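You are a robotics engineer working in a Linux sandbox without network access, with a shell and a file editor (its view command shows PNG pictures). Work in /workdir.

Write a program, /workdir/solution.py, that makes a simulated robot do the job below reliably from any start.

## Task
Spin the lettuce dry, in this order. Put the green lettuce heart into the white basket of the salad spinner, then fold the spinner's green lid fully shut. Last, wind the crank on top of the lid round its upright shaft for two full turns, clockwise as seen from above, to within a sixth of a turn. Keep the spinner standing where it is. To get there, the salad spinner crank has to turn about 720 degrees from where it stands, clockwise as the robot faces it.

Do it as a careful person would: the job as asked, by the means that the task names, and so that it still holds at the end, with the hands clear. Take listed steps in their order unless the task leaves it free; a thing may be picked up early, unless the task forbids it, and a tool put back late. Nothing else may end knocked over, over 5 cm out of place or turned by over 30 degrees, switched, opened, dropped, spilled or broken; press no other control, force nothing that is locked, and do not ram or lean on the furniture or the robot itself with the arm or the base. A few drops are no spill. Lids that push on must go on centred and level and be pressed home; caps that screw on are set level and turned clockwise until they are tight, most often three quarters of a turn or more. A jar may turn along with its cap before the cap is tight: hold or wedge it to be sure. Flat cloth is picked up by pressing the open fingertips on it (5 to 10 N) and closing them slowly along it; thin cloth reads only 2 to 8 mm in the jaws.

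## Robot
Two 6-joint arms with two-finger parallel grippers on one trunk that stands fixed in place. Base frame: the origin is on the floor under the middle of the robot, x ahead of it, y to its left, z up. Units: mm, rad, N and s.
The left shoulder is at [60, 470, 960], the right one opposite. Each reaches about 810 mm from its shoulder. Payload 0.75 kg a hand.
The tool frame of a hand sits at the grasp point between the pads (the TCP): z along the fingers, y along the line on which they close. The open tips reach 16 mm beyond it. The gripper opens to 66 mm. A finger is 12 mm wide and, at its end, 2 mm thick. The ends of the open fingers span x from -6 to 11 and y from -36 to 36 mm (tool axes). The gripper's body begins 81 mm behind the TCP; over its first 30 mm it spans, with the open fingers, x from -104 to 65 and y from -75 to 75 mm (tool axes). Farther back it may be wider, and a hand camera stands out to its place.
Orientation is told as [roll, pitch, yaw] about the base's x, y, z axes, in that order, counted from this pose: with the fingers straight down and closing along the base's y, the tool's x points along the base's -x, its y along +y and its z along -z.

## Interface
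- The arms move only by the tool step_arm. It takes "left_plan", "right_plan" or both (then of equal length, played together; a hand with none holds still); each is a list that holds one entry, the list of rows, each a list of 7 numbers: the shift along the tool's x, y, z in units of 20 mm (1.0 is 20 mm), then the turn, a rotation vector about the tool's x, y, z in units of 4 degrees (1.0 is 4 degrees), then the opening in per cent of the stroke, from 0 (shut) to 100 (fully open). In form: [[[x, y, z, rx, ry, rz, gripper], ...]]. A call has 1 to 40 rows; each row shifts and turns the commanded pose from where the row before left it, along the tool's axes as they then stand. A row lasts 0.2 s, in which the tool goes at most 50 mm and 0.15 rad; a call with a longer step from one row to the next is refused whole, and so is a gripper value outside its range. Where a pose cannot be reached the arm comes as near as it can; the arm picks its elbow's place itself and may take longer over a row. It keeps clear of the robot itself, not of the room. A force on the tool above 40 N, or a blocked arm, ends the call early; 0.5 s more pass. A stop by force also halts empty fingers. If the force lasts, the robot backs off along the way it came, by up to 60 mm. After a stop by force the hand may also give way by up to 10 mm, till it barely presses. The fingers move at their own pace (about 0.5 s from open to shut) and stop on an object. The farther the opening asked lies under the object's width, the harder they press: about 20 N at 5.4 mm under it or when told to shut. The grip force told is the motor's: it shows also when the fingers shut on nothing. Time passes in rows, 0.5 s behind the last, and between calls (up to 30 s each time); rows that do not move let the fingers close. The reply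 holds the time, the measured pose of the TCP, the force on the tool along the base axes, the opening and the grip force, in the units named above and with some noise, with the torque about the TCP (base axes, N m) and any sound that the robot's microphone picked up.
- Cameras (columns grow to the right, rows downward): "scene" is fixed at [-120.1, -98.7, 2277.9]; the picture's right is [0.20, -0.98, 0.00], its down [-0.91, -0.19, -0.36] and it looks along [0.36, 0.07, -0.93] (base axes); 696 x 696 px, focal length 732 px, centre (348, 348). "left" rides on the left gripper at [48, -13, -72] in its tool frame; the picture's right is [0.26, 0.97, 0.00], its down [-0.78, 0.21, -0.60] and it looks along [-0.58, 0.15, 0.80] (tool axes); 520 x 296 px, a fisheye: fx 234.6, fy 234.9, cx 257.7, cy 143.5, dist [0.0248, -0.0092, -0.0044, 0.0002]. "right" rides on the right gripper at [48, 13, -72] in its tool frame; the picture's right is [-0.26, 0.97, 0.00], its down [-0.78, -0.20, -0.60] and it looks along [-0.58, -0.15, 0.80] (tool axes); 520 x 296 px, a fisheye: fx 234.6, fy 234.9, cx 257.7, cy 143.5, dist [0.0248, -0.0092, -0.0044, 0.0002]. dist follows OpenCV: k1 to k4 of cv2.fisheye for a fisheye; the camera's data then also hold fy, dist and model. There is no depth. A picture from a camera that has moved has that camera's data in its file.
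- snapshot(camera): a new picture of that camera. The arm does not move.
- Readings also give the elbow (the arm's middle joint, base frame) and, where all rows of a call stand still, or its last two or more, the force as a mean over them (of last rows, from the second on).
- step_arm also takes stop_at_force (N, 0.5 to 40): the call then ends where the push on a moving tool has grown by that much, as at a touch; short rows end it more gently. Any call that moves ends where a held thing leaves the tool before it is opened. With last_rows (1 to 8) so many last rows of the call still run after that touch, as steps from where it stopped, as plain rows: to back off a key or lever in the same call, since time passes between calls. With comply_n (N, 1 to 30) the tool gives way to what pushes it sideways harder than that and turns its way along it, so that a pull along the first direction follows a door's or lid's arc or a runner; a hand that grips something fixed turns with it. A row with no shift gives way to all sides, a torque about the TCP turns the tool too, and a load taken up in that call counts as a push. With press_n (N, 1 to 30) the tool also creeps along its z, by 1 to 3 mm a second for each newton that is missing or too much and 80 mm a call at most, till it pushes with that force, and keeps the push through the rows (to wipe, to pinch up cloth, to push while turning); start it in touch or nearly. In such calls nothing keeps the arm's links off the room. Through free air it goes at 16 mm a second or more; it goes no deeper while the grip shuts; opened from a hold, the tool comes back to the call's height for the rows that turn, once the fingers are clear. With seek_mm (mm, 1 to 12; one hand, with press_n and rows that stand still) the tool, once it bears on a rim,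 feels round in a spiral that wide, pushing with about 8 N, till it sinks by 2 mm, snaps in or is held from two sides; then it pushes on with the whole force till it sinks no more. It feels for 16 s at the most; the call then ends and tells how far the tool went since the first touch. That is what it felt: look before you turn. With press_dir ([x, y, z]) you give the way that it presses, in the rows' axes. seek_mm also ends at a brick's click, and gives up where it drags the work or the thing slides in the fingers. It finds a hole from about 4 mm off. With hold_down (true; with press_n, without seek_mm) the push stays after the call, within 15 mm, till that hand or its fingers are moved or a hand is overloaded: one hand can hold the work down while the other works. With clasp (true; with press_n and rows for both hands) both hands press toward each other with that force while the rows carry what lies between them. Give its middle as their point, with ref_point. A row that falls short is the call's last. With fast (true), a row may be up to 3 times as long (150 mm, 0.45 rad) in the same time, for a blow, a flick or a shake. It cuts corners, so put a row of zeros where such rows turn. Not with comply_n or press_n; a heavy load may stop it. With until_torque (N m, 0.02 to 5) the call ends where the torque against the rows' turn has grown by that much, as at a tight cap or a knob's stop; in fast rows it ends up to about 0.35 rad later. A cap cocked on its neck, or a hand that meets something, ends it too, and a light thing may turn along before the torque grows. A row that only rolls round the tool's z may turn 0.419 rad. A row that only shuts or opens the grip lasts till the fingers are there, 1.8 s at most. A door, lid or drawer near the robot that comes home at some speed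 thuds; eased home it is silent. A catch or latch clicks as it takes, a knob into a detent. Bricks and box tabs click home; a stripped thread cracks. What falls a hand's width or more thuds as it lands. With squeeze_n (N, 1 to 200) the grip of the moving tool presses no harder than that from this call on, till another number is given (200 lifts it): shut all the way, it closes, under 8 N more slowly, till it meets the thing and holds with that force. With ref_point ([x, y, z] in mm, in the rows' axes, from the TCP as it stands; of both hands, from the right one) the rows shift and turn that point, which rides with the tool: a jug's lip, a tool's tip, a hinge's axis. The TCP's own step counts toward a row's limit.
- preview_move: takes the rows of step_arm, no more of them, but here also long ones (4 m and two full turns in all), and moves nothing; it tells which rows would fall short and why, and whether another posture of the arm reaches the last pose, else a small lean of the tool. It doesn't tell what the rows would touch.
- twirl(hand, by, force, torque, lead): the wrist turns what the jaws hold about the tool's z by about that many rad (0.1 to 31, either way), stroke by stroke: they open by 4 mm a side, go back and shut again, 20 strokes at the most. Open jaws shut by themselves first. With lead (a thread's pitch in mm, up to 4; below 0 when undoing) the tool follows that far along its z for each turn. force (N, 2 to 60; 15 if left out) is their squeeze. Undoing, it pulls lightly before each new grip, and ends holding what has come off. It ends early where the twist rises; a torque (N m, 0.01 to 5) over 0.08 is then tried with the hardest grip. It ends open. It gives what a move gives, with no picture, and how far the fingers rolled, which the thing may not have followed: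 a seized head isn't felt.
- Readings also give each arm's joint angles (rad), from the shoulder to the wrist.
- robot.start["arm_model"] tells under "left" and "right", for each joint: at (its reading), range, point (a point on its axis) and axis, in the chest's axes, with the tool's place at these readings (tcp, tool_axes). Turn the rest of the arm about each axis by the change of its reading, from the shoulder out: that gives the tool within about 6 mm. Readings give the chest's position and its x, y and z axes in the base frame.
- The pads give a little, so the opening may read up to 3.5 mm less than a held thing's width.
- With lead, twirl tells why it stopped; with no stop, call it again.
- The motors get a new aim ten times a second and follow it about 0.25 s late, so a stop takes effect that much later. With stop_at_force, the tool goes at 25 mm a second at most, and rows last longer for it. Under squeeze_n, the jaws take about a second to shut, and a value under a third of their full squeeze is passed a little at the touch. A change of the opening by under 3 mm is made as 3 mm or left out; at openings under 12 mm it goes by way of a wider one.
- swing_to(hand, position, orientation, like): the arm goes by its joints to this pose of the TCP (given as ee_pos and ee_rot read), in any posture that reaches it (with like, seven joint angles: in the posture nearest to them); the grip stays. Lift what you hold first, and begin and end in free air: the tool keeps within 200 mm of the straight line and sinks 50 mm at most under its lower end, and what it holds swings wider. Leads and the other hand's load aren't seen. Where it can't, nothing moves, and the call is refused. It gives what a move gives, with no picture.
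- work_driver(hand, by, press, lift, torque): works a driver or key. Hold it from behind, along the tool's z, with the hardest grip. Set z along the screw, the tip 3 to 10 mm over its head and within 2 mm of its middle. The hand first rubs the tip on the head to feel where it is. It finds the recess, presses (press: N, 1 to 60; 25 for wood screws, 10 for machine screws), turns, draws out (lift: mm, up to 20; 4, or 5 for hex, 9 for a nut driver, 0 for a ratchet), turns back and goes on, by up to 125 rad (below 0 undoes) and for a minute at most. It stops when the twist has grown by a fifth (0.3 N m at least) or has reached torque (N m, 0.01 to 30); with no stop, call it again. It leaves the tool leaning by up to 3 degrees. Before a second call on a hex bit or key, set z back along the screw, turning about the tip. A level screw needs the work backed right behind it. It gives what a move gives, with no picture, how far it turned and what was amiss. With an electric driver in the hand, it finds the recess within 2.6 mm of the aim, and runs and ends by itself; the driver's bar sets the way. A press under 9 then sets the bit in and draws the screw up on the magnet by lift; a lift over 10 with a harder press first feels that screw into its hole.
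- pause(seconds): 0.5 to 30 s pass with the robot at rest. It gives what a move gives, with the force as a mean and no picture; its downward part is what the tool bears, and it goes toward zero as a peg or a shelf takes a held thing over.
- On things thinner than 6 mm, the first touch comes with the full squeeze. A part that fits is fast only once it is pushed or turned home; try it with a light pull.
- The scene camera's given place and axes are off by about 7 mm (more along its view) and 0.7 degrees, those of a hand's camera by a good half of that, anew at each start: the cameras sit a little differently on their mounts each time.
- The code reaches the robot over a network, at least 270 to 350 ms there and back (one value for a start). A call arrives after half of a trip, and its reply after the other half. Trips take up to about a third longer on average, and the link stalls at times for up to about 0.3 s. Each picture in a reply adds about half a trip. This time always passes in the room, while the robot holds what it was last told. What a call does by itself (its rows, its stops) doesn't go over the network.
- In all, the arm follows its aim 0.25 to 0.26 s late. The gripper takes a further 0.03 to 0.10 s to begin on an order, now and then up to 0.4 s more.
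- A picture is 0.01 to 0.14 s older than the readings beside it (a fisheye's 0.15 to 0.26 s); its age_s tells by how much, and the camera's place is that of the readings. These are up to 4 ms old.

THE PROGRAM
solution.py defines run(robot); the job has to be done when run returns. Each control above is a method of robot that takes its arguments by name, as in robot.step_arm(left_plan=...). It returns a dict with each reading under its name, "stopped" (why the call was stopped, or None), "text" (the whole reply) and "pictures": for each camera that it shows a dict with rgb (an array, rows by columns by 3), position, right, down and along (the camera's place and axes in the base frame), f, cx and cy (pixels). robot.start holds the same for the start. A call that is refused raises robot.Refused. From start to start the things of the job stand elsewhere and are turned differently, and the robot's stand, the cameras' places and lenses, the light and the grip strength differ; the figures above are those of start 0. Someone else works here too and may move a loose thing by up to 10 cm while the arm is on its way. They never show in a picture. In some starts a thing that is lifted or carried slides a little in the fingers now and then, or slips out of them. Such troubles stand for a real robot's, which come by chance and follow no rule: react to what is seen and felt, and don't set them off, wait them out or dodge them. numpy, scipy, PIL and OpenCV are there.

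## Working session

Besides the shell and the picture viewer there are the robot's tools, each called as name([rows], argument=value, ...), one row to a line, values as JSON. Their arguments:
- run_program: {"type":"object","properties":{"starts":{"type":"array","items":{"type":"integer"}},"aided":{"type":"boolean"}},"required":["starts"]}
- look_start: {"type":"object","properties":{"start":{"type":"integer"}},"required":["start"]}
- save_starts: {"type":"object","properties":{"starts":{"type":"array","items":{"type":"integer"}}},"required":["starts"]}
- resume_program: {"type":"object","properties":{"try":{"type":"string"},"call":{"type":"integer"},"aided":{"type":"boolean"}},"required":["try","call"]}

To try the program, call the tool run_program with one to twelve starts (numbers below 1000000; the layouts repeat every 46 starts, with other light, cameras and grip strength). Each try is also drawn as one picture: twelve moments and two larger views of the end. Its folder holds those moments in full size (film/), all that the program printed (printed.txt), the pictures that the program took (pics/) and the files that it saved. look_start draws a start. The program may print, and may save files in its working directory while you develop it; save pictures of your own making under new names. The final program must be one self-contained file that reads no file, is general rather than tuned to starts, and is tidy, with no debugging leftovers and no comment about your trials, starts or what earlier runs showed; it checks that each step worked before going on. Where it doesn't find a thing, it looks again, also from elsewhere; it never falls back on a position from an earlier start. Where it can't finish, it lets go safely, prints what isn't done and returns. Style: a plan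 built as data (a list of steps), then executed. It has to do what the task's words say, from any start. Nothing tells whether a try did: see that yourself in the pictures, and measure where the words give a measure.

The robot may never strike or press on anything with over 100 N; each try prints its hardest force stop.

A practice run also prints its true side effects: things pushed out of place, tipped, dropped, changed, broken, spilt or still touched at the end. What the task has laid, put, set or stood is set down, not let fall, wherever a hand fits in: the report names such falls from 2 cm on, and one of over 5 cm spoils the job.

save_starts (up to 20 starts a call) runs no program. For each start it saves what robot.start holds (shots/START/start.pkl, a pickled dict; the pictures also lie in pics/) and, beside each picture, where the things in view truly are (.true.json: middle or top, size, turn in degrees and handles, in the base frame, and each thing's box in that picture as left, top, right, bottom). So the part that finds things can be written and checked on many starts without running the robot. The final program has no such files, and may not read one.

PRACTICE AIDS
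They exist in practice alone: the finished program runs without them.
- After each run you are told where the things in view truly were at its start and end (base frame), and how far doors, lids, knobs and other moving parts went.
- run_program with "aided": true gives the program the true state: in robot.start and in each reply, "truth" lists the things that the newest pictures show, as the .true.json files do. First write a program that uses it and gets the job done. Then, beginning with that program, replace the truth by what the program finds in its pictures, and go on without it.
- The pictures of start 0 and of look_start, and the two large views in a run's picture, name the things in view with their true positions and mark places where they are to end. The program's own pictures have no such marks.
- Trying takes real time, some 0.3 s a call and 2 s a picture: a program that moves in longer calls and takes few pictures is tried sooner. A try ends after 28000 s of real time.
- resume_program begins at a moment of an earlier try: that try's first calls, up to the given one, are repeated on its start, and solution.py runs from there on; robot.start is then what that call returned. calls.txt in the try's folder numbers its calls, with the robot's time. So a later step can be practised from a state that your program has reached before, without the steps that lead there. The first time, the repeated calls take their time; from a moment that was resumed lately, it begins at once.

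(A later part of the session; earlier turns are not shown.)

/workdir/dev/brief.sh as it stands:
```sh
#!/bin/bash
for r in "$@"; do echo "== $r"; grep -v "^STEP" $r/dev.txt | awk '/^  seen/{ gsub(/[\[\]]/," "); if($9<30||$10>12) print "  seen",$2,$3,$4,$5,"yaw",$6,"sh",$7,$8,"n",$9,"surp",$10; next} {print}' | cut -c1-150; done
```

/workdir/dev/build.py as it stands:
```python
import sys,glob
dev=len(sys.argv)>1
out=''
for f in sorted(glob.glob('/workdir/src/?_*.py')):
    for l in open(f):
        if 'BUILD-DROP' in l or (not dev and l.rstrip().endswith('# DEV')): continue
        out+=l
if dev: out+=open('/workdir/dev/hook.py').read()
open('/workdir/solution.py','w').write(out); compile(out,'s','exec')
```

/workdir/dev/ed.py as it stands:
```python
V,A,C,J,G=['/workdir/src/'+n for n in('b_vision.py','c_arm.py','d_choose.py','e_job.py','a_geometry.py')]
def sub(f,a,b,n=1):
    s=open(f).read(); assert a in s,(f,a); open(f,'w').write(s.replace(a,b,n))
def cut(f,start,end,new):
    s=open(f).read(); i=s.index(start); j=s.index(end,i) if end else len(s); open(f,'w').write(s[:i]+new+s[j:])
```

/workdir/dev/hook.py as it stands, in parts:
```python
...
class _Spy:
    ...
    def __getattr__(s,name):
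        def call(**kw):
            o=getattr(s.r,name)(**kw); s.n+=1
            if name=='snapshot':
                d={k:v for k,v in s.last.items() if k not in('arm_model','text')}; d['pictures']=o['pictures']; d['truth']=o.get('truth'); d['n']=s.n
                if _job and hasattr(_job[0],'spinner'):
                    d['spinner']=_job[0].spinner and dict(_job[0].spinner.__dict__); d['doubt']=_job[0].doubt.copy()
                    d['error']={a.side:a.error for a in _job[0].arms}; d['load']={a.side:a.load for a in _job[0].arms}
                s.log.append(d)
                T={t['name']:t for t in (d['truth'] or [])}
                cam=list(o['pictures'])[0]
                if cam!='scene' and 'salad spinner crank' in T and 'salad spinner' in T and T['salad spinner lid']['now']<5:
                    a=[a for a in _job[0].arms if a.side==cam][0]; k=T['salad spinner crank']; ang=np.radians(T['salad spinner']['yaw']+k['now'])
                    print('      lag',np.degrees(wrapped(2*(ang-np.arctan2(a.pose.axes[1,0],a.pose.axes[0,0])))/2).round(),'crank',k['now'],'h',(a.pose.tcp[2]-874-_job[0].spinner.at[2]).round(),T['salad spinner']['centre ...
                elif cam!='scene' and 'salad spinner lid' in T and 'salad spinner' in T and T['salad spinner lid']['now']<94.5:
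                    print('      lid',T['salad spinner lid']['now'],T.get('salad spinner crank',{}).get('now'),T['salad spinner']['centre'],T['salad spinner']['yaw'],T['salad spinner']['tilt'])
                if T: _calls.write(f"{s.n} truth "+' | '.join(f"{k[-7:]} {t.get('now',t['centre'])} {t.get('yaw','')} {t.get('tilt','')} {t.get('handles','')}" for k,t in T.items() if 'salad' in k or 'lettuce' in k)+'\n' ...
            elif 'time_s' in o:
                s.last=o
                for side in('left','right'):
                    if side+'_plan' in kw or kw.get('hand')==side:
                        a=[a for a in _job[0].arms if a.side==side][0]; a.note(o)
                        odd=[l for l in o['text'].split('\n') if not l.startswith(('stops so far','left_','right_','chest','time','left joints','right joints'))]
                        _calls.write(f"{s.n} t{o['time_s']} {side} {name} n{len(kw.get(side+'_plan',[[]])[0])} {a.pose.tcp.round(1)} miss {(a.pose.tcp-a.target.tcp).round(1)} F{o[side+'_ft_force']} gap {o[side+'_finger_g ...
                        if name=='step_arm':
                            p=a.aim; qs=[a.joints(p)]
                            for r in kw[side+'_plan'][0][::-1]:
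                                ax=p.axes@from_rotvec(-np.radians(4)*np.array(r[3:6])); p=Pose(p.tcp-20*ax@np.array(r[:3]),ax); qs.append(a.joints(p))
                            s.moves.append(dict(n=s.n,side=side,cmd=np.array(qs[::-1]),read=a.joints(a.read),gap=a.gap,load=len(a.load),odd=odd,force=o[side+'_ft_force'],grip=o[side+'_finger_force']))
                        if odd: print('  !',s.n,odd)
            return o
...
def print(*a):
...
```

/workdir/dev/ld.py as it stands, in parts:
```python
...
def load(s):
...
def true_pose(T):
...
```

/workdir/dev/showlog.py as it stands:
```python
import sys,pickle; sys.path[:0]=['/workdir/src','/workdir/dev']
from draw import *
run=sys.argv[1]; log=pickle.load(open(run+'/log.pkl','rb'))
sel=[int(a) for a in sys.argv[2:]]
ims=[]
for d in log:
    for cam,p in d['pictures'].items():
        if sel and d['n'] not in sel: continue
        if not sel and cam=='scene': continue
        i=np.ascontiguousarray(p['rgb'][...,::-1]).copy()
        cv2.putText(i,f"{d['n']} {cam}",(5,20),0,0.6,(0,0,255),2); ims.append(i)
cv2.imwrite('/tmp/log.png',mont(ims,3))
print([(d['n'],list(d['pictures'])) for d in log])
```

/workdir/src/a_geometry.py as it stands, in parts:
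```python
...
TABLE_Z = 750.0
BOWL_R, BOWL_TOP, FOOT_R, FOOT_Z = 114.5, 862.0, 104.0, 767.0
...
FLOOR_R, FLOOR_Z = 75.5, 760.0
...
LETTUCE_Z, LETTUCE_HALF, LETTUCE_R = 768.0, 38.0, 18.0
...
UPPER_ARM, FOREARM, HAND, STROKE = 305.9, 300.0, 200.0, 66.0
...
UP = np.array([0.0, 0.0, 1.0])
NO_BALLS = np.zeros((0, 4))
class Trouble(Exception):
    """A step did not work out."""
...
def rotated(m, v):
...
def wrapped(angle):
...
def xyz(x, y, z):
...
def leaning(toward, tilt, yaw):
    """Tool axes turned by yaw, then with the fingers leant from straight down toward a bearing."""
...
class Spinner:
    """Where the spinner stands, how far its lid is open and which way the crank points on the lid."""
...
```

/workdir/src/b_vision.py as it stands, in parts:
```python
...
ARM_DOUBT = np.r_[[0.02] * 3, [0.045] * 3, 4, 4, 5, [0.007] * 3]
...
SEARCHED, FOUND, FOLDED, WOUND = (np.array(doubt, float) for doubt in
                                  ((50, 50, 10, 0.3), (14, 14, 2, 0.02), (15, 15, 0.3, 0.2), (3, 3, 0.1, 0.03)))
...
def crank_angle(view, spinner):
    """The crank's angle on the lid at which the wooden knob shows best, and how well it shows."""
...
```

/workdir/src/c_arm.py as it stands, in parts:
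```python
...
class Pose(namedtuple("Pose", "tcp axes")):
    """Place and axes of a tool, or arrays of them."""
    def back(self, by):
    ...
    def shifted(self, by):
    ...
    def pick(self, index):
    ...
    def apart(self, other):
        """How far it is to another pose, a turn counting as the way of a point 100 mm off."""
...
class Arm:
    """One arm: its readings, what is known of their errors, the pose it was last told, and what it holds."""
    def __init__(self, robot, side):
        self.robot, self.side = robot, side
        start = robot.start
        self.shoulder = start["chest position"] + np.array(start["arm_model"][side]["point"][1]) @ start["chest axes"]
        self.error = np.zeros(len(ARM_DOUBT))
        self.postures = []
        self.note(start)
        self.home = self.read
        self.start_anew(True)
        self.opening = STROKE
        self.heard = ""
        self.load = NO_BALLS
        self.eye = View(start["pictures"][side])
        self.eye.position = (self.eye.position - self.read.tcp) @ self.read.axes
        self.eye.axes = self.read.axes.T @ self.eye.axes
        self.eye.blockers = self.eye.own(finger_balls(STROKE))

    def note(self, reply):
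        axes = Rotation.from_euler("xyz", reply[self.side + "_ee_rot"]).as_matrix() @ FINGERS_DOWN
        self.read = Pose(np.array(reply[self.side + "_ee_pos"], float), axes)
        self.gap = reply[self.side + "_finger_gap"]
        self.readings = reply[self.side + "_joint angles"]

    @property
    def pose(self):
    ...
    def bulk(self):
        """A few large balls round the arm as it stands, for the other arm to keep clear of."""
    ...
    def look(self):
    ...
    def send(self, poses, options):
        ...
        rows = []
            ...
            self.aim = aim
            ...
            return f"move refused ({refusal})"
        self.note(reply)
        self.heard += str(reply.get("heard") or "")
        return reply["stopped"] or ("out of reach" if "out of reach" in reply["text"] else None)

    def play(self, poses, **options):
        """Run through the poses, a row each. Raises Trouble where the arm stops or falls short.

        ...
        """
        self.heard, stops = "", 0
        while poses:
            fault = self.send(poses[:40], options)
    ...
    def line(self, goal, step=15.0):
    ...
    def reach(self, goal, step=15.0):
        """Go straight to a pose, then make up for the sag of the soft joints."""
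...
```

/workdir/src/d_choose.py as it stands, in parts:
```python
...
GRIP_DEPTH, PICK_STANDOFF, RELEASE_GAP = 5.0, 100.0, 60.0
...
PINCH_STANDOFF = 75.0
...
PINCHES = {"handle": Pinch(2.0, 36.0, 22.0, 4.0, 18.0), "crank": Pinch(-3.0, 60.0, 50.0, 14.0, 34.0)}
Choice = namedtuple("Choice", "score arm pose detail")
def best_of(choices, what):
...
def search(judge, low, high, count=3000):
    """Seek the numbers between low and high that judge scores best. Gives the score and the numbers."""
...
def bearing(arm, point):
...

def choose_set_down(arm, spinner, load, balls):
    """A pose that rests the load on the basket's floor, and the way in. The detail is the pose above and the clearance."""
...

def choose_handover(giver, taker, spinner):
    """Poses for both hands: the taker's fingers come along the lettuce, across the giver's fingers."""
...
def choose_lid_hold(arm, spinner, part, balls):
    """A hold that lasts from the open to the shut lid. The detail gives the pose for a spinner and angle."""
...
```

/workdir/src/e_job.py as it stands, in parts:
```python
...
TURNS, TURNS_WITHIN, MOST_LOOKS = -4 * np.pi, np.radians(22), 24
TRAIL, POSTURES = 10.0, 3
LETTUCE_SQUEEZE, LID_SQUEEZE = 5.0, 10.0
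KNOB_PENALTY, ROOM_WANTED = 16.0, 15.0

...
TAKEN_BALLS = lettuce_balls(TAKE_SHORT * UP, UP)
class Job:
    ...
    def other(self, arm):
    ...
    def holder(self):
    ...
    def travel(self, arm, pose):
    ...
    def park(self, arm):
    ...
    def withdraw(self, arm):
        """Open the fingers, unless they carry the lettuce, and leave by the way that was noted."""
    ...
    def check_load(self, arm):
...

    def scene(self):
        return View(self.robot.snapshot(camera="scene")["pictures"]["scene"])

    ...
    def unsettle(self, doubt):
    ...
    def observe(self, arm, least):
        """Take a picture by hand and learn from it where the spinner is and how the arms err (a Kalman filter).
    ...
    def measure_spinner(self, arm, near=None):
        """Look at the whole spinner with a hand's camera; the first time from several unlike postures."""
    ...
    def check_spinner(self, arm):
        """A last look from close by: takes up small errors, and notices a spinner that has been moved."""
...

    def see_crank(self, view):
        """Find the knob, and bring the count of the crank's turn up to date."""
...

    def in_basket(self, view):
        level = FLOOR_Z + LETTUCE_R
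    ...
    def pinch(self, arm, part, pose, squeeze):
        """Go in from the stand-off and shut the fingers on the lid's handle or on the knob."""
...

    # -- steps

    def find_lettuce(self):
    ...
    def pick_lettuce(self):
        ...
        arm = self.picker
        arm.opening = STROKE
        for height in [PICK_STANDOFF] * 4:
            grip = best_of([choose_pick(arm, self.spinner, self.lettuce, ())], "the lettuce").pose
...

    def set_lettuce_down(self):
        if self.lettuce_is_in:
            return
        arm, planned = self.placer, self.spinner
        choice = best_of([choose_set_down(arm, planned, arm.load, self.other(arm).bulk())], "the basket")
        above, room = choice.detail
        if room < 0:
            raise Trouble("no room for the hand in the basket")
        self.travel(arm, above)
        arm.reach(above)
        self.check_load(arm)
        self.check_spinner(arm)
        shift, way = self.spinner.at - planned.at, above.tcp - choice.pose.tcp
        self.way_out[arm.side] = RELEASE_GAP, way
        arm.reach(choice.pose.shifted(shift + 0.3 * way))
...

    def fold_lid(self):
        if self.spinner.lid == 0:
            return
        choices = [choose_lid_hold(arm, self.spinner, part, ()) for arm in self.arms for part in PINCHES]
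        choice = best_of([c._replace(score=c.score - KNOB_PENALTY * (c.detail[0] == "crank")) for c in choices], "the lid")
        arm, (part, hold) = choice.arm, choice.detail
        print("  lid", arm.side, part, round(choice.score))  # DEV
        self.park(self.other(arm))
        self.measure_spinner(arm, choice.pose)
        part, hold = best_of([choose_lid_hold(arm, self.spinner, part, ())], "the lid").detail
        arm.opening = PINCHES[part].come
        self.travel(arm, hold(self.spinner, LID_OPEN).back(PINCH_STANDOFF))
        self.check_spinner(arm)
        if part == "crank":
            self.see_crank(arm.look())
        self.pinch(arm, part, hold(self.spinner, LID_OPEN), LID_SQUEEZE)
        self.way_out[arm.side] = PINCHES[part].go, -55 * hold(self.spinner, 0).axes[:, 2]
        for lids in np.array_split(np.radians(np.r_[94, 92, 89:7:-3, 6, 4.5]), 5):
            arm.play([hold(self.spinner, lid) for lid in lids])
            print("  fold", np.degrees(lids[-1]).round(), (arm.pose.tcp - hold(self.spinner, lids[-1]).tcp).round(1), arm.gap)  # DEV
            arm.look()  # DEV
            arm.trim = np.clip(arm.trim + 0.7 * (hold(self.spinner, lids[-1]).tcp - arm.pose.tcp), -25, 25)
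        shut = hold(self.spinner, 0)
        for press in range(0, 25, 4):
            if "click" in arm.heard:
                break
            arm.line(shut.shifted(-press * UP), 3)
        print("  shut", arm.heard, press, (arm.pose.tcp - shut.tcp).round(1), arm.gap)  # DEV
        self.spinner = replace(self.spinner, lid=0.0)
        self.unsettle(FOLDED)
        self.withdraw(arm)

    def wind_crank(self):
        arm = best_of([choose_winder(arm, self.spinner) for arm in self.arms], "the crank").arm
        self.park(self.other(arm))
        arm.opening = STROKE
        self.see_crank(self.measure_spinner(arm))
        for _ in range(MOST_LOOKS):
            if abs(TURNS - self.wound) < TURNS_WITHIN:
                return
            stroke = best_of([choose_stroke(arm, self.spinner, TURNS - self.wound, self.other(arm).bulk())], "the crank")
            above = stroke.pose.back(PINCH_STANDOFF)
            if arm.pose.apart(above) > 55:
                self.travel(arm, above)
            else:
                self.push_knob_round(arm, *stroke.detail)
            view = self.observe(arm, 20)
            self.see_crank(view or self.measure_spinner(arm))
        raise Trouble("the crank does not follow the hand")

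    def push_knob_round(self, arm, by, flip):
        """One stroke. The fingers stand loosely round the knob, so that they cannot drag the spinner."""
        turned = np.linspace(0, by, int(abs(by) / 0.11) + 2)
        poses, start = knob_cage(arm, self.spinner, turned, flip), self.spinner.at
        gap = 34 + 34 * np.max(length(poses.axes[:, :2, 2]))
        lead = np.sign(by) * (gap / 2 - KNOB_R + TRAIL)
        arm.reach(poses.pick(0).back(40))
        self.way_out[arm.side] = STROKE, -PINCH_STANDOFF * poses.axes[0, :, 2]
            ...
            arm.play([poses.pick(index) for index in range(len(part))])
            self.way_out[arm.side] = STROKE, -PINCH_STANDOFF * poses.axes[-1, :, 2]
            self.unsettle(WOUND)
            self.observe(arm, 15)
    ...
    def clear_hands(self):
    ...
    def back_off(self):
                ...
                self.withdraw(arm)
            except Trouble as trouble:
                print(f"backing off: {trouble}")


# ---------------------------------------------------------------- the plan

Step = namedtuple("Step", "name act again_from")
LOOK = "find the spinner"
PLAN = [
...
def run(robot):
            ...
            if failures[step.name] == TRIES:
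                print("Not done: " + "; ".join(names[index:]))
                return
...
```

```bash
cd /workdir && dev/brief.sh runs/012_start31 runs/012_start9; grep -n "fold\|truth" runs/012_start31/moves.txt | head -0; sed -n '55,90p' runs/012_start31/moves.txt | cut -c1-220
```

```text
== runs/012_start31
  room -33 right left
  lettuce [ 595. -320.  768.] -165.0 [75. 44.] 13
  lettuce [ 594. -320.  768.] -165.0 [72. 44.] 1
  held [-10.2   8.   -8.1]
  held [-0.7  0.3  0.1]
  lid left handle 17
  fold 77.0 [ 1.6 -3.3 -5.6] 7.4
      lid 75.8 0.1 [548.0, 22.0, 806.0] 142.0 0
  fold 56.0 [0.7 2.5 2.6] 7.6
      lid 58.0 0.1 [560.0, 33.0, 807.0] 153.0 0
  fold 38.0 [1.7 4.7 7.6] 7.1
      lid 40.7 0.1 [564.0, 35.0, 806.0] 149.0 0
  fold 20.0 [5.2 9.3 1. ] 6.7
      lid 20.8 0.2 [565.0, 35.0, 806.0] 148.0 0
  fold 4.0 [7.9 7.2 1.4] 6.7
      lag -47.0 crank 0.2 h 14.0 [566.0, 34.0, 807.0] 147.0 est 143.0
  ! 66 ['heard: click']
  shut click 4 [4.2 4.5 2.8] 6.7
      lag 76.0 crank 0.1 h 209.0 [562.0, 30.0, 806.0] 148.0 est 143.0
  wound 0.0 0.8
      lag -0.0 crank 0.1 h 117.0 [562.0, 30.0, 806.0] 148.0 est 146.0
  wound -0.0 1.12
  stroke -173.0 1 58
      lag -11.0 crank -55.8 h 45.0 [562.0, 30.0, 806.0] 147.0 est 146.0
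      lag -23.0 crank -110.0 h 45.0 [562.0, 30.0, 806.0] 147.0 est 146.0
  seen left -0.1 -0.1 0. yaw 0.0 sh 0.77 0. n 27. surp 0
      lag -20.0 crank -140.4 h 40.0 [562.0, 30.0, 806.0] 147.0 est 146.0
      lag -6.0 crank -171.9 h 37.0 [562.0, 30.0, 806.0] 147.0 est 146.0
  seen left -0.9 0.4 0. yaw 0.8 sh 0.97 0. n 29. surp 0
      lag -3.0 crank -173.8 h 95.0 [565.0, 37.0, 806.0] 152.0 est 147.0
  wound -166.0 1.17
      lag -11.0 crank -173.8 h 98.0 [565.0, 37.0, 806.0] 152.0 est 146.0
wind the crank two turns clockwise: the crank's knob is not in sight
      lag 67.0 crank -173.8 h 184.0 [565.0, 37.0, 806.0] 152.0 est 149.0
  wound -173.0 1.31
      lag -7.0 crank -173.8 h 100.0 [565.0, 37.0, 806.0] 152.0 est 150.0
  wound -172.0 0.57
  stroke -184.0 -1 58
      lag -1.0 crank -225.7 h 44.0 [565.0, 36.0, 806.0] 151.0 est 150.0
      lag -11.0 crank -280.7 h 47.0 [565.0, 36.0, 806.0] 151.0 est 150.0
  seen left 1.2 -1.9 0. yaw 0.1 sh 0.8 0. n 24. surp 1
      lag -11.0 crank -320.8 h 52.0 [565.0, 36.0, 806.0] 151.0 est 150.0
      lag -6.0 crank -359.4 h 57.0 [565.0, 36.0, 806.0] 151.0 est 150.0
      lag -8.0 crank -361.4 h 120.0 [565.0, 37.0, 806.0] 151.0 est 149.0
  wound -365.0 1.23
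      lag 3.0 crank -361.4 h 117.0 [565.0, 37.0, 806.0] 151.0 est 149.0
  wound -362.0 1.04
  stroke -173.0 1 58
      lag -8.0 crank -415.2 h 45.0 [565.0, 37.0, 806.0] 151.0 est 149.0
      lag -14.0 crank -463.8 h 43.0 [565.0, 37.0, 806.0] 151.0 est 150.0
  seen left 0.3 -0.1 0. yaw -0.0 sh 0.77 0. n 27. surp 0
      lag -21.0 crank -503.8 h 43.0 [565.0, 37.0, 806.0] 151.0 est 150.0
      lag -4.0 crank -531.8 h 42.0 [565.0, 37.0, 806.0] 151.0 est 150.0
      lag -3.0 crank -533.1 h 96.0 [565.0, 38.0, 806.0] 152.0 est 151.0
  wound -533.0 1.29
      lag -8.0 crank -533.1 h 99.0 [565.0, 38.0, 806.0] 152.0 est 151.0
  wound -533.0 0.63
  stroke -183.0 -1 58
      lag -3.0 crank -588.6 h 43.0 [565.0, 38.0, 806.0] 151.0 est 151.0
  seen left -0. -0.4 0. yaw -0.1 sh 0.8 0. n 28. surp 0
      lag -9.0 crank -639.5 h 49.0 [565.0, 38.0, 806.0] 151.0 est 151.0
  seen left 0.4 -0.8 0. yaw 0.0 sh 0.8 0. n 24. surp 0
      lag -11.0 crank -681.2 h 49.0 [565.0, 38.0, 806.0] 151.0 est 151.0
      lag -5.0 crank -718.3 h 57.0 [565.0, 38.0, 806.0] 151.0 est 151.0
      lag -6.0 crank -719.7 h 121.0 [565.0, 38.0, 806.0] 151.0 est 149.0
  wound -725.0 1.28
Done: the lettuce is in the basket, the lid is shut and the crank has made two turns.
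== runs/012_start9
  room 19 right right
  lettuce [ 347. -212.  768.] -162.0 [75. 47.] 18
  lettuce [ 352. -209.  768.] -163.0 [76. 46.] 5
  lid left handle 20
  fold 77.0 [-1.7 -2.2 -2.5] 7.0
      lid 75.9 0.7 [303.0, -32.0, 806.0] -167.0 0
  fold 56.0 [-0.1 -1.1 -2.8] 6.8
      lid 54.9 0.7 [301.0, -29.0, 806.0] -169.0 0
  fold 38.0 [3.7 1.8 1.5] 6.8
      lid 38.2 0.7 [296.0, -25.0, 807.0] -173.0 0
  fold 20.0 [2.3 2.1 7.7] 6.6
      lid 21.3 0.8 [303.0, -19.0, 806.0] -167.0 0
  fold 4.0 [1.6 3.1 0.6] 6.4
      lag 9.0 crank 0.8 h 13.0 [302.0, -19.0, 806.0] -167.0 est -167.0
  ! 51 ['heard: click']
  shut click 4 [-1.2 -0.3  1.9] 6.2
      lag 38.0 crank 0.8 h 255.0 [302.0, -21.0, 806.0] -166.0 est -167.0
  wound 0.0 1.73
      lag -1.0 crank 0.8 h 118.0 [302.0, -21.0, 806.0] -166.0 est -167.0
  wound -3.0 1.43
  stroke -250.0 -1 35
      lag -3.0 crank -54.2 h 42.0 [301.0, -21.0, 806.0] -166.0 est -167.0
  seen right 1.2 2.5 -0. yaw 0.7 sh 0.76 0. n 26. surp 1
      lag -4.0 crank -103.7 h 42.0 [301.0, -21.0, 806.0] -166.0 est -166.0
  seen right 1.6 0.9 0. yaw 0.0 sh 0.65 0. n 24. surp 1
      lag -6.0 crank -156.2 h 43.0 [301.0, -21.0, 806.0] -166.0 est -166.0
      lag -6.0 crank -205.7 h 42.0 [301.0, -21.0, 806.0] -166.0 est -166.0
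  seen right 0.1 -0.9 0. yaw -0.0 sh 0.78 0. n 18. surp 0
      lag -4.0 crank -253.5 h 43.0 [301.0, -21.0, 806.0] -166.0 est -166.0
  seen right -0.7 -1.7 0. yaw 0.0 sh 0.88 0. n 21. surp 0
      lag -4.0 crank -253.7 h 120.0 [301.0, -21.0, 806.0] -166.0 est -166.0
  wound -256.0 1.46
      lag -0.0 crank -253.7 h 120.0 [301.0, -21.0, 806.0] -166.0 est -166.0
  wound -253.0 1.31
  stroke -224.0 1 35
      lag -6.0 crank -306.6 h 42.0 [301.0, -22.0, 806.0] -167.0 est -166.0
      lag -8.0 crank -352.0 h 43.0 [301.0, -22.0, 806.0] -167.0 est -166.0
      lag -8.0 crank -395.1 h 43.0 [301.0, -22.0, 806.0] -167.0 est -166.0
      lag -9.0 crank -441.4 h 43.0 [301.0, -22.0, 806.0] -167.0 est -168.0
      lag -8.0 crank -484.6 h 39.0 [301.0, -22.0, 806.0] -167.0 est -168.0
      lag -9.0 crank -484.6 h 121.0 [301.0, -22.0, 806.0] -167.0 est -168.0
  wound -485.0 1.32
      lag -1.0 crank -484.6 h 118.0 [301.0, -22.0, 806.0] -167.0 est -168.0
  wound -487.0 1.38
  stroke -167.0 -1 35
      lag -7.0 crank -535.7 h 45.0 [301.0, -22.0, 806.0] -167.0 est -168.0
  seen right 0.2 0.4 0.1 yaw 0.5 sh 0.78 0. n 28. surp 2
      lag -8.0 crank -579.0 h 46.0 [301.0, -22.0, 806.0] -167.0 est -168.0
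  seen right 0.5 0.4 -0. yaw 0.1 sh 0.77 0. n 20. surp 0
      lag -5.0 crank -619.8 h 46.0 [301.0, -22.0, 806.0] -167.0 est -168.0
  seen right 0.2 -0.9 0. yaw 0.1 sh 0.92 0. n 22. surp 0
      lag -5.0 crank -656.3 h 46.0 [301.0, -22.0, 806.0] -167.0 est -168.0
  seen right -0.5 -0.7 -0. yaw 0.0 sh 0.81 0. n 25. surp 0
      lag -5.0 crank -656.6 h 123.0 [301.0, -22.0, 806.0] -167.0 est -168.0
  wound -658.0 1.47
      lag 0.0 crank -656.6 h 122.0 [301.0, -22.0, 806.0] -167.0 est -168.0
  wound -658.0 1.3
  stroke -62.0 1 34
      lag -4.0 crank -691.5 h 44.0 [301.0, -22.0, 806.0] -167.0 est -168.0
      lag -9.0 crank -727.0 h 43.0 [301.0, -22.0, 806.0] -167.0 est -167.0
      lag -10.0 crank -727.2 h 122.0 [301.0, -22.0, 806.0] -167.0 est -168.0
  wound -727.0 1.24
Done: the lettuce is in the basket, the lid is shut and the crank has made two turns.
55 t143.4 left step_arm n2 [ 464.6  -87.4 1134.1] miss [-0.3 -2.8 -4.6] F[-15.8, 21.0, -7.4] gap 7.6 []
56 t145.7 left step_arm n7 [ 516.4  -22.3 1124.5] miss [ 1.6 -3.3 -5.6] F[21.2, -19.2, 7.3] gap 7.4 []
57 truth e heart [551.0, -6.0, 774.0]    | spinner [548.0, 22.0, 806.0] 142.0 0  | ner lid 75.8   [[521.0, -13.0, 1129.0]] | r crank 0.1   [[426.0, -53.0, 1008.0]] |  basket 0.3   
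58 t148.6 left step_arm n7 [ 568.4   52.8 1091.3] miss [0.7 2.5 2.6] F[3.2, -3.9, 3.4] gap 7.6 []
59 truth e heart [568.0, 6.0, 775.0]    | spinner [560.0, 33.0, 807.0] 153.0 0  | ner lid 58.0   [[572.0, 61.0, 1095.0]] | r crank 0.1   [[472.0, -26.0, 1007.0]] |  basket 0.4   
60 t151.3 left step_arm n6 [ 605.   101.7 1037.9] miss [1.7 4.7 7.6] F[1.0, 0.8, 4.8] gap 7.1 []
61 truth e heart [571.0, 8.0, 774.0]    | spinner [564.0, 35.0, 806.0] 149.0 0  | ner lid 40.7   [[609.0, 112.0, 1041.0]] | r crank 0.1   [[493.0, 14.0, 993.0]] |  basket 0.4   
62 t154.6 left step_arm n6 [631.4 136.3 957.6] miss [5.2 9.3 1. ] F[-17.0, 8.5, 3.6] gap 6.7 []
63 truth e heart [572.0, 7.0, 774.0]    | spinner [565.0, 35.0, 806.0] 148.0 0  | ner lid 20.8   [[636.0, 148.0, 961.0]] | r crank 0.2   [[514.0, 46.0, 965.0]] |  basket 0.5   
64 t157.2 left step_arm n6 [642.  144.6 887.7] miss [7.9 7.2 1.4] F[-15.0, 9.2, 6.0] gap 6.7 []
65 truth e heart [572.0, 6.0, 774.0]    | spinner [566.0, 34.0, 807.0] 147.0 0  | ner lid 4.6   [[647.0, 157.0, 889.0]] | r crank 0.2   [[526.0, 63.0, 934.0]] |  basket 0.6   
66 t160.2 left step_arm n7 [638.3 141.9 868.3] miss [4.2 4.5 2.8] F[-13.7, 10.5, 7.2] gap 6.7 ['heard: click']
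67 t161.7 left step_arm n2 [633.8 137.5 864.7] miss [-0.3  0.  -0.8] F[-6.6, 8.0, 4.9] gap 21.9 []
68 t163.4 left step_arm n4 [612.4 178.4 868.3] miss [-10.2 -12.5  -2.2] F[19.0, -5.2, -9.9] gap 21.6 []
69 t164.7 left step_arm n2 [619.8 188.4 876.3] miss [-2.7 -2.5  5.9] F[-12.0, 1.2, 1.8] gap 21.6 []
70 t171.7 left step_arm n29 [ 550.3   66.3 1083. ] miss [ 0.1 -0.4 -2. ] F[-21.1, 15.9, -9.6] gap 65.5 []
71 truth e heart [569.0, 3.0, 774.0]    | spinner [562.0, 30.0, 806.0] 148.0 0  | ner lid -0.0   [[642.0, 155.0, 866.0]] | r crank 0.1   [[524.0, 63.0, 923.0]] |  basket 0.2   
72 t179.1 left step_arm n26 [503.8  75.9 991. ] miss [ 0.6 -0.3 -1.1] F[-13.5, 14.0, -5.2] gap 65.5 []
73 truth e heart [569.0, 3.0, 774.0]    | spinner [562.0, 30.0, 806.0] 148.0 0  | ner lid -0.0   [[642.0, 155.0, 866.0]] | r crank 0.1   [[524.0, 63.0, 923.0]] |  basket 0.2   
74 t181.3 left step_arm n3 [512.   69.6 957. ] miss [ 0.6 -0.  -0.9] F[-3.7, 3.1, 4.0] gap 65.5 []
75 t183.0 left step_arm n4 [520.   62.4 918.4] miss [ 0.7 -0.1 -1. ] F[-0.9, 2.1, 4.1] gap 65.5 []
76 t184.5 left step_arm n2 [519.5  62.1 913.3] miss [ 0.2 -0.4 -6.1] F[6.7, -5.6, 5.0] gap 59.6 []
77 t186.9 left step_arm n7 [574.9  89.7 918.3] miss [-0.2 -1.7 -1.1] F[-0.4, -2.8, 6.0] gap 57.7 []
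78 truth e heart [557.0, 69.0, 774.0]    | spinner [562.0, 30.0, 806.0] 147.0 0  | ner lid -0.0   [[642.0, 155.0, 866.0]] | r crank -55.8   [[565.0, 87.0, 923.0]] |  basket -167.3   
79 t189.8 left step_arm n7 [611.1  65.  918.6] miss [ 1.  -0.9 -0.7] F[-9.1, 7.3, 2.0] gap 57.5 []
80 truth e heart [585.0, 9.0, 774.0]    | spinner [562.0, 30.0, 806.0] 147.0 0  | ner lid -0.0   [[642.0, 155.0, 866.0]] | r crank -110.0   [[606.0, 67.0, 923.0]] |  basket -330.1   
81 t192.8 left step_arm n7 [619.4  26.6 913.2] miss [ 0.9  2.  -6.1] F[-3.1, 3.8, 2.2] gap 57.7 []
82 truth e heart [538.0, 19.0, 774.0]    | spinner [562.0, 30.0, 806.0] 147.0 0  | ner lid 0.2   [[642.0, 155.0, 867.0]] | r crank -140.4   [[616.0, 43.0, 924.0]] |  basket -421.2   
83 t195.7 left step_arm n7 [601.4  -6.  910.5] miss [ 5.6  5.2 -8.9] F[19.2, -14.9, 0.9] gap 57.7 []
84 truth e heart [551.0, 67.0, 774.0]    | spinner [562.0, 30.0, 806.0] 147.0 0  | ner lid -0.0   [[642.0, 155.0, 866.0]] | r crank -171.9   [[612.0, 16.0, 923.0]] |  basket -515.8   
85 t197.9 left step_arm n2 [597.9  -9.2 908.6] miss [  2.2   2.  -10.8] F[-5.3, 6.8, -6.3] gap 65.8 []
86 t199.8 left step_arm n5 [554.8  25.6 968.4] miss [ 0.3 -0.3 -1.6] F[17.4, -16.2, -0.1] gap 65.8 []
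87 truth e heart [552.0, 74.0, 774.0]    | spinner [565.0, 37.0, 806.0] 152.0 0  | ner lid -0.0   [[635.0, 167.0, 866.0]] | r crank -173.8   [[615.0, 25.0, 923.0]] |  basket -521.5   
88 t208.7 left step_arm n35 [570.   54.9 971.4] miss [ 1.9  2.4 -2.4] F[-17.1, 13.2, -2.3] gap 65.8 []
89 truth e heart [552.0, 74.0, 774.0]    | spinner [565.0, 37.0, 806.0] 152.0 0  | ner lid -0.0   [[635.0, 167.0, 866.0]] | r crank -173.8   [[615.0, 25.0, 923.0]] |  basket -521.5   
90 t214.3 left step_arm n19 [ 297.5  468.6 1160.5] miss [-3.1 -1.7  2.2] F[10.6, -1.7, 8.2] gap 65.8 []
```

```bash
cd /workdir && python3 dev/showlog.py runs/012_start31 52 57 59 61 63 65 >/dev/null; cat dev/t_plan.py
```

```text
import sys,time; sys.path[:0]=['/workdir/src','/workdir/dev']
from e_job import *; from ld import *
np.set_printoptions(legacy='1.25',suppress=True,linewidth=170)
class Rb: pass
def desc(p): return round(np.degrees(np.arccos(-p.axes[2,2])))
for s in [int(a) for a in sys.argv[1:]] or range(36):
    st,T=load(s); x,y,yaw=true_pose(T); sp=Spinner(np.array([x,y,0]),yaw); rb=Rb(); rb.start=st
    L,R=Arm(rb,'left'),Arm(rb,'right'); out=[s,round(x),round(y),round(np.degrees(yaw))]
    for part in('handle','crank'):
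        c=max((choose_lid_hold(a,sp,part,()) for a in(L,R)),key=lambda c:c.score); out+=[part,c.arm.side[0],np.round(c.score)]
        if np.isfinite(c.score): out+=[np.round(np.degrees(c.detail[1].__closure__[0].cell_contents[:4]))]
    print(*out)
```

View /tmp/log.png

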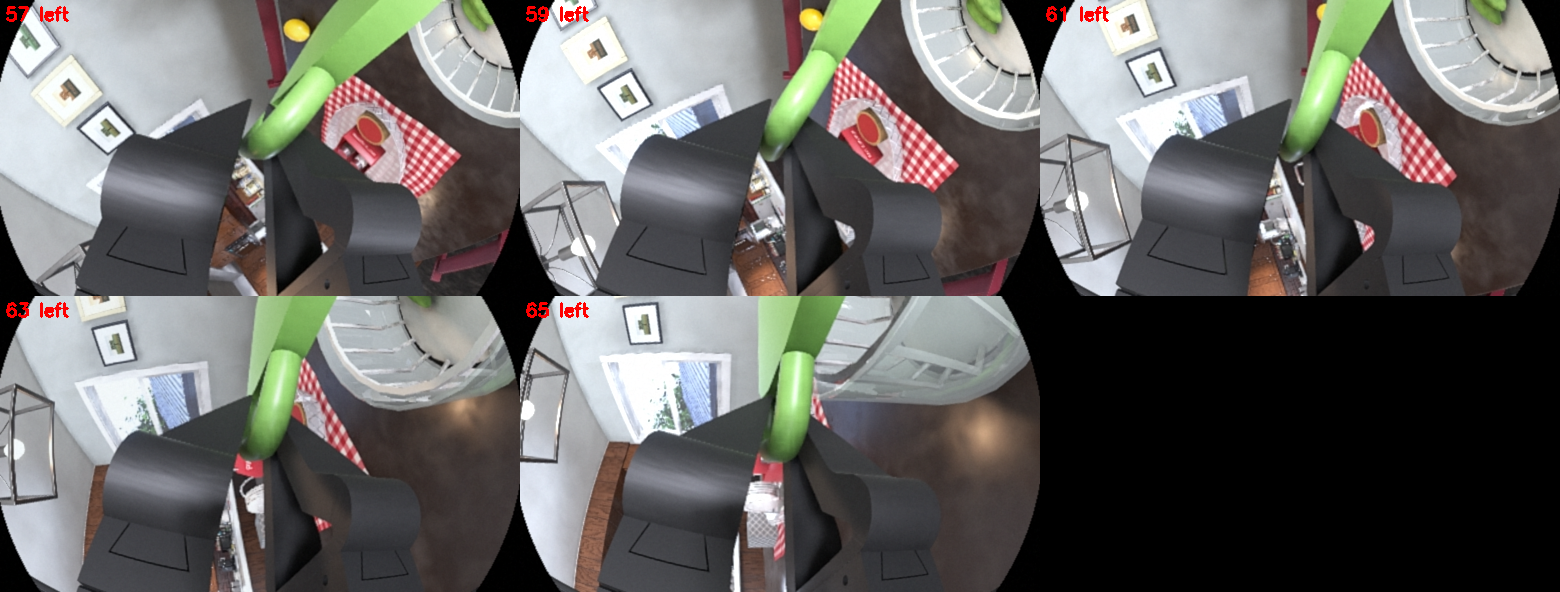

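```bash
cd /workdir && time python3 dev/t_plan.py
```

```text
0 369 73 -135 handle l 18.0 [-53.  60.  33.   0.] crank r 32.0 [-6.  0. 16. -0.]
1 561 69 -2 handle r -24.0 [-41.  14.  18.   2.] crank l 29.0 [ -9.   0. -37.   0.]
2 398 -101 -26 handle r 23.0 [-57.  51. -10.  -0.] crank l 26.0 [ -9.   0. -44.  -0.]
3 484 -9 56 handle r 22.0 [35.  5. 47.  0.] crank r 27.0 [  7.   0. -46.   0.]
4 458 60 100 handle l 3.0 [ 35.  63. -21.  -0.] crank l 33.0 [-2.  0.  3. -0.]
5 448 -75 11 handle r 24.0 [-37.  31.  36.  -4.] crank l -inf
6 447 48 101 handle l 5.0 [ 34.  50. -32.  -1.] crank l 33.0 [-3.  0.  4.  0.]
7 531 71 -15 handle l -5.0 [33. 40. 50. -0.] crank l 31.0 [ -8.   0. -30.  -0.]
8 347 6 174 handle l 22.0 [-56.  54. -19.   1.] crank r 33.0 [-4.  0. -4.  0.]
9 301 -24 -167 handle l 19.0 [-69.  68.   9.  -0.] crank r 33.0 [-5.  0.  0. -0.]
10 323 -4 -175 handle l 22.0 [-64.  58.  -2.  -1.] crank r 33.0 [-5.  0.  0.  0.]
11 361 13 -70 handle l 19.0 [-30.  87.  29.  -2.] crank l -inf
12 449 139 -127 handle l 19.0 [-56.  61.  28.   1.] crank r 26.0 [-8.  0. 50. -0.]
13 392 105 75 handle l 16.0 [36. 63. -4. -1.] crank l 30.0 [ -7.   0. -28.  -0.]
14 368 70 -175 handle l 25.0 [-48.  41. -14.  -1.] crank r 31.0 [ 9.  0. 13.  4.]
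15 441 -90 -3 handle r 24.0 [-50.  43.  23.  -2.] crank l -inf
16 442 100 -159 handle l 23.0 [-57.  51.  -7.   2.] crank r 31.0 [ 8.  0. 29. -0.]
17 466 106 -43 handle l 27.0 [ 9.  5. 36. -4.] crank l 28.0 [  5.   0. -41.   0.]
18 371 31 179 handle l 23.0 [-57.  52. -14.  -1.] crank r 32.0 [8. 0. 9. 0.]
19 362 3 -159 handle l 20.0 [-69.  62.   7.   0.] crank r 33.0 [-2.  0.  3.  0.]
20 402 -29 23 handle r 25.0 [-40.  34.  35.  -2.] crank l 28.0 [ -9.   0. -43.   0.]
21 438 20 58 handle r 24.0 [34.  2. 43.  0.] crank l 28.0 [ 9.  0. 42. -0.]
22 350 42 -78 handle l 20.0 [-35.  87.  23.  -4.] crank l -inf
23 390 60 -38 handle l 28.0 [34. 10. 27.  0.] crank l 32.0 [  7.   0. -22.  -0.]
24 478 114 75 handle l -inf crank l 33.0 [-4.  0. -6. -0.]
25 343 86 -92 handle l 21.0 [-38.  88.  15.  -3.] crank l -inf
26 393 -24 -52 handle l 23.0 [32. 22. 40. -0.] crank l 27.0 [  9.   0. -46.   0.]
27 365 -68 -97 handle r 20.0 [-40.  91. -17.   2.] crank l -inf
28 426 106 -144 handle l 22.0 [-59.  56.  13.   2.] crank r 32.0 [ 8.  0. 23. -0.]
29 438 55 87 handle l -4.0 [ 34.  71. -18.  -3.] crank l 33.0 [-4.  0. -6. -0.]
30 393 89 -161 handle l 24.0 [-54.  51.  -2.   2.] crank r 32.0 [ 8.  0. 20. -0.]
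31 553 29 142 handle l 19.0 [-36.  43. -50.  -1.] crank l 25.0 [-7.  0. 48. -3.]
32 392 78 95 handle l 22.0 [ 38.  41. -24.  -1.] crank l 31.0 [ 8.  0. -5.  0.]
33 405 35 -91 handle l 16.0 [-58. 106.  15.   0.] crank l -inf
34 384 16 -69 handle l 19.0 [-32.  83.  31.  -2.] crank l -inf
35 436 60 75 handle r -13.0 [26. 49. 49.  4.] crank l 33.0 [ 6.  0.  5. -0.]
real	0m13.386s
user	0m13.226s
sys	0m0.323s
```

```bash
cd /workdir && cp -r src /tmp/src_v2 && cat > /tmp/e1.py <<'EOF'
import sys; sys.path.insert(0,'/workdir/dev')
from ed import *
# hearing
sub(A,'''        self.error = np.zeros(len(ARM_DOUBT))
        self.postures = []
''','''        self.error = np.zeros(len(ARM_DOUBT))
        self.postures, self.heard = [], ""
''')
sub(A,'''        self.opening = STROKE
        self.heard = ""
''','''        self.opening = STROKE
''')
sub(A,'''        self.heard, stops = "", 0
''','''        stops = 0
''')
sub(A,'''        self.readings = reply[self.side + "_joint angles"]
''','''        self.readings = reply[self.side + "_joint angles"]
        self.heard += str(reply.get("heard") or "")
''')
sub(A,'''        self.note(reply)
        self.heard += str(reply.get("heard") or "")
''','''        self.note(reply)
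''')
# set-down on any floor
cut(C,'def choose_set_down','def choose_handover','''def choose_set_down(arm, spinner, load, balls, floor=None):
    """A pose that rests the load on a floor, by default the basket's.

    The detail is the pose above it, from which the hand goes in, and the hand's clearance on that way.
    """
    floor = spinner.at + FLOOR_Z * UP if floor is None else floor
    hand, shape = arm.shape(RELEASE_GAP), arm.shape(RELEASE_GAP, load=load)

    def lowest(axes, parts):
        return np.min(axes[..., 2, :] @ parts[:, :3].T - parts[:, 3], -1)

    def poses(toward, tilt, yaw, x, y, drop, slant):
        axes = leaning(bearing(arm, floor) + toward, tilt, yaw)
        middle = rotated(axes, load[:, :3].mean(0))
        tcp = floor + xyz(x - middle[..., 0], y - middle[..., 1], drop - lowest(axes, load))
        way = UP * (1 - slant)[..., None] - axes[..., 2] * slant[..., None]
        return Pose(tcp, axes), way / way[..., 2:] * (BOWL_TOP - FLOOR_Z + 35)

    def judge(*numbers):
        pose, way = poses(*numbers)
        room = np.full(len(way), np.inf)
        for share in (0, 1, 0.15, 0.3, 0.5, 0.75):
            left = room > -20
            here = arm.room(pose.shifted(way * share).pick(left), shape, spinner, ("table",), balls)
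            room[left] = np.minimum(room[left], here)
        _, tilt, _, x, y, drop, _ = numbers
        height = pose.tcp[:, 2] - floor[2]
        fall = height + rotated(pose.axes, load[:, :3].mean(0))[:, 2] - LETTUCE_R
        scrape = np.maximum(3 - height - lowest(pose.axes, hand), 0)
        strain = np.maximum(arm.strain(pose), arm.strain(pose.shifted(way)))
        return np.minimum(room, 24) - 0.4 * fall - 0.5 * drop - 3 * tilt - (x ** 2 + y ** 2) / 400 - 6 * strain - scrape

    score, numbers = search(judge, (-1.8, 0, -np.pi, -26, -26, 2, 0), (1.8, 1.0, np.pi, 26, 26, 12, 1), 5000)
    pose, way = poses(*numbers)
    room = arm.room(pose.shifted(np.outer([0, 0.25, 0.5], way)), hand, spinner, ("table",))
    return Choice(score, arm, pose, (pose.shifted(way), room.min()))


''')
cut(J,'    def set_lettuce_down','        arm.opening = STROKE\n        floor =','''    def set_lettuce_down(self):
        if self.lettuce_is_in:
            return
        arm, planned = self.placer, self.spinner
        choice = best_of([choose_set_down(arm, planned, arm.load, self.other(arm).bulk())], "the basket")
        above, room = choice.detail
        if room < 0:
            raise Trouble("no room for the hand in the basket")
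        self.travel(arm, above)
        arm.reach(above)
        self.check_load(arm)
        self.check_spinner(arm)
        self.lower(arm, choice.pose.shifted(self.spinner.at - planned.at), above.tcp - choice.pose.tcp)
''')
sub(J,'''    # -- steps
''','''    def lower(self, arm, pose, way_up):
        """Take the lettuce down to a pose, let go of it there and rise again."""
        self.way_out[arm.side] = RELEASE_GAP, way_up
        arm.reach(pose.shifted(0.3 * way_up))
        arm.reach(pose, 8)
        arm.load = NO_BALLS
        self.withdraw(arm)

    # -- steps
''')
cut(J,'    def fold_lid','    def wind_crank','''    def fold_lid(self):
        """Ease the lid down by its handle or by the knob, and press it until its catch clicks."""
        opened = self.spinner.lid
        if opened == 0 and self.clicked():
            return
        choices = [choose_lid_hold(arm, self.spinner, part, ()) for arm in self.arms for part in PINCHES]
        choice = best_of([c._replace(score=c.score - KNOB_PENALTY * (c.detail[0] == "crank")) for c in choices], "the lid")
        arm, (part, hold) = choice.arm, choice.detail
        print("  lid", arm.side, part, round(choice.score))  # DEV
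        self.park(self.other(arm))
        self.measure_spinner(arm, choice.pose)
        part, hold = best_of([choose_lid_hold(arm, self.spinner, part, ())], "the lid").detail
        arm.opening = PINCHES[part].come
        self.travel(arm, hold(self.spinner, opened).back(PINCH_STANDOFF))
        self.check_spinner(arm)
        if part == "crank":
            self.see_crank(arm.look())
        self.pinch(arm, part, hold(self.spinner, opened), LID_SQUEEZE)
        arm.heard = ""
        for lids in np.array_split(FOLD, 5) if opened else ():
            pose = hold(self.spinner, lids[-1])
            self.way_out[arm.side] = PINCHES[part].go, -55 * pose.axes[:, 2]
            arm.play([hold(self.spinner, lid) for lid in lids])
            print("  fold", np.degrees(lids[-1]).round(), (arm.pose.tcp - pose.tcp).round(1), arm.gap)  # DEV
            arm.look()  # DEV
            arm.trim = np.clip(arm.trim + 0.7 * (pose.tcp - arm.pose.tcp), -25, 25)
        shut = hold(self.spinner, 0)
        for press in range(0, 25, 4):
            if not self.clicked():
                arm.line(shut.shifted(-press * UP), 3)
                print("  shut", arm.heard, press, (arm.pose.tcp - shut.tcp).round(1), arm.gap)  # DEV
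        ajar = arm.pose.tcp[2] > shut.tcp[2] + 10
        self.spinner = replace(self.spinner, lid=0.0)
        self.unsettle(FOLDED)
        self.withdraw(arm)
        if not self.clicked() and (opened or ajar):
            raise Trouble("the lid's catch has not taken")

''')
sub(J,'''    def scene(self):
''','''    def clicked(self):
        return any("click" in arm.heard for arm in self.arms)

    def scene(self):
''')
sub(J,'''TRAIL, POSTURES = 10.0, 3
''','''TRAIL, POSTURES = 10.0, 3
FOLD = np.radians(np.r_[94, 92, 89:7:-3, 6, 4.5])
''')
cut(J,'    def see_crank','    def in_basket','''    def see_crank(self, view, least=0.5):
        """Find the knob and bring the count of the crank's turn up to date. Tells whether the knob showed."""
        angle, score = crank_angle(view, self.spinner)
        print("  crank", np.degrees(angle).round(), round(score, 2))  # DEV
        if score < least:
            return False
        self.spinner = replace(self.spinner, crank=angle)
        if self.crank_start is None:
            self.crank_start = angle
        self.wound += wrapped(angle - self.crank_start - self.wound)
        print("  wound", np.degrees(self.wound).round(), round(score, 2))  # DEV
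        return True

    def measure_crank(self, arm):
        if not self.see_crank(self.measure_spinner(arm)):
            raise Trouble("the crank's knob is not in sight")

''')
sub(J,'''        if part == "crank":
            self.see_crank(arm.look())
''','''        if part == "crank" and not self.see_crank(arm.look()):
            raise Trouble("the crank's knob is not in sight")
''')
sub(J,'''        self.see_crank(self.measure_spinner(arm))
        for _''','''        self.measure_crank(arm)
        for _''')
cut(J,'''            above = stroke.pose.back''','    def push_knob_round','''            above = stroke.pose.back(PINCH_STANDOFF)
            if arm.pose.apart(above) > 55:
                self.travel(arm, above)
                view = self.observe(arm, 20)
                if view is None:
                    self.check_spinner(arm)
                else:
                    self.see_crank(view, PLAIN)
            else:
                self.push_knob_round(arm, *stroke.detail)
                view = self.observe(arm, 20)
                if view is None or not self.see_crank(view, PLAIN):
                    self.measure_crank(arm)
        raise Trouble("the crank does not follow the hand")

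''')
sub(J,'''TRAIL, POSTURES = 10.0, 3
''','''TRAIL, POSTURES, PLAIN = 10.0, 3, 0.85
''')
sub(J,'''            self.way_out[arm.side] = STROKE, -PINCH_STANDOFF * poses.axes[-1, :, 2]
''','''            self.way_out[arm.side] = STROKE, 50 * UP - 30 * poses.axes[-1, :, 2]
''')
sub(J,'''

# ---------------------------------------------------------------- the plan
''','''
    def give_up(self):
        """Lay the lettuce back where it was, if a hand still holds it, and take the hands clear."""
        arm = self.holder()
        try:
            if arm:
                place = xyz(*self.lettuce.middle[:2], TABLE_Z)
                choice = best_of([choose_set_down(arm, self.spinner, arm.load, self.other(arm).bulk(), place)], "the table")
                self.travel(arm, choice.detail[0])
                self.lower(arm, choice.pose, choice.detail[0].tcp - choice.pose.tcp)
            self.clear_hands()
        except Trouble as trouble:
            print(f"giving up: {trouble}")


# ---------------------------------------------------------------- the plan
''')
sub(J,'''        except Trouble as trouble:
            print(f"{step.name}: {trouble}")''','''        except (Trouble, robot.Refused, np.linalg.LinAlgError) as trouble:
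            print(f"{step.name}: {trouble}")''')
sub(J,'''                print("Not done: "''','''                job.give_up()
                print("Not done: "''')
EOF
python3 /tmp/e1.py && sed -i 's/a=\[a for a in _job\[0\].arms if a.side==side\]\[0\]; a.note(o)/a=[a for a in _job[0].arms if a.side==side][0]; h=a.heard; a.note(o); a.heard=h/' dev/hook.py && python3 dev/build.py dev && python3 - <<'EOF'
import sys; sys.path[:0]=['/workdir/src','/workdir/dev']
from e_job import *; from ld import *
class Rb: pass
st,T=load(0); x,y,yaw=true_pose(T); sp=Spinner(np.array([x,y,0]),yaw); rb=Rb(); rb.start=st
L,R=Arm(rb,'left'),Arm(rb,'right')
print(choose_set_down(L,sp,TAKEN_BALLS,()))
print(choose_set_down(R,sp,TAKEN_BALLS,(),xyz(400,-250,750)))
EOF
```

```text
Choice(score=np.float64(14.184033215119602), arm=<c_arm.Arm object at 0x7f59755ffcb0>, pose=Pose(tcp=array([368.0796164,  70.6186654, 807.9999958]), axes=array([[-5.39948848e-01, -8.41697762e-01,  3.44578138e-04],
       [-8.41697657e-01,  5.39948954e-01,  4.25795450e-04],
       [-5.44445683e-04, -6.01228492e-05, -9.99999850e-01]])), detail=(Pose(tcp=array([368.07203817,  70.60930098, 944.9999958 ]), axes=array([[-5.39948848e-01, -8.41697762e-01,  3.44578138e-04],
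       [-8.41697657e-01,  5.39948954e-01,  4.25795450e-04],
       [-5.44445683e-04, -6.01228492e-05, -9.99999850e-01]])), np.float64(24.022588980576693)))
Choice(score=np.float64(14.876304641272512), arm=<c_arm.Arm object at 0x7f5974f6ae90>, pose=Pose(tcp=array([ 402.15127123, -257.10870681,  785.12846456]), axes=array([[-0.06861753, -0.96249392, -0.26248256],
       [-0.57398289, -0.17710823,  0.79948504],
       [-0.8159873 ,  0.20551919, -0.54030231]])), detail=(Pose(tcp=array([ 451.41768607, -407.16728935,  922.12846456]), axes=array([[-0.06861753, -0.96249392, -0.26248256],
       [-0.57398289, -0.17710823,  0.79948504],
       [-0.8159873 ,  0.20551919, -0.54030231]])), np.float64(158.9677767481549)))
```

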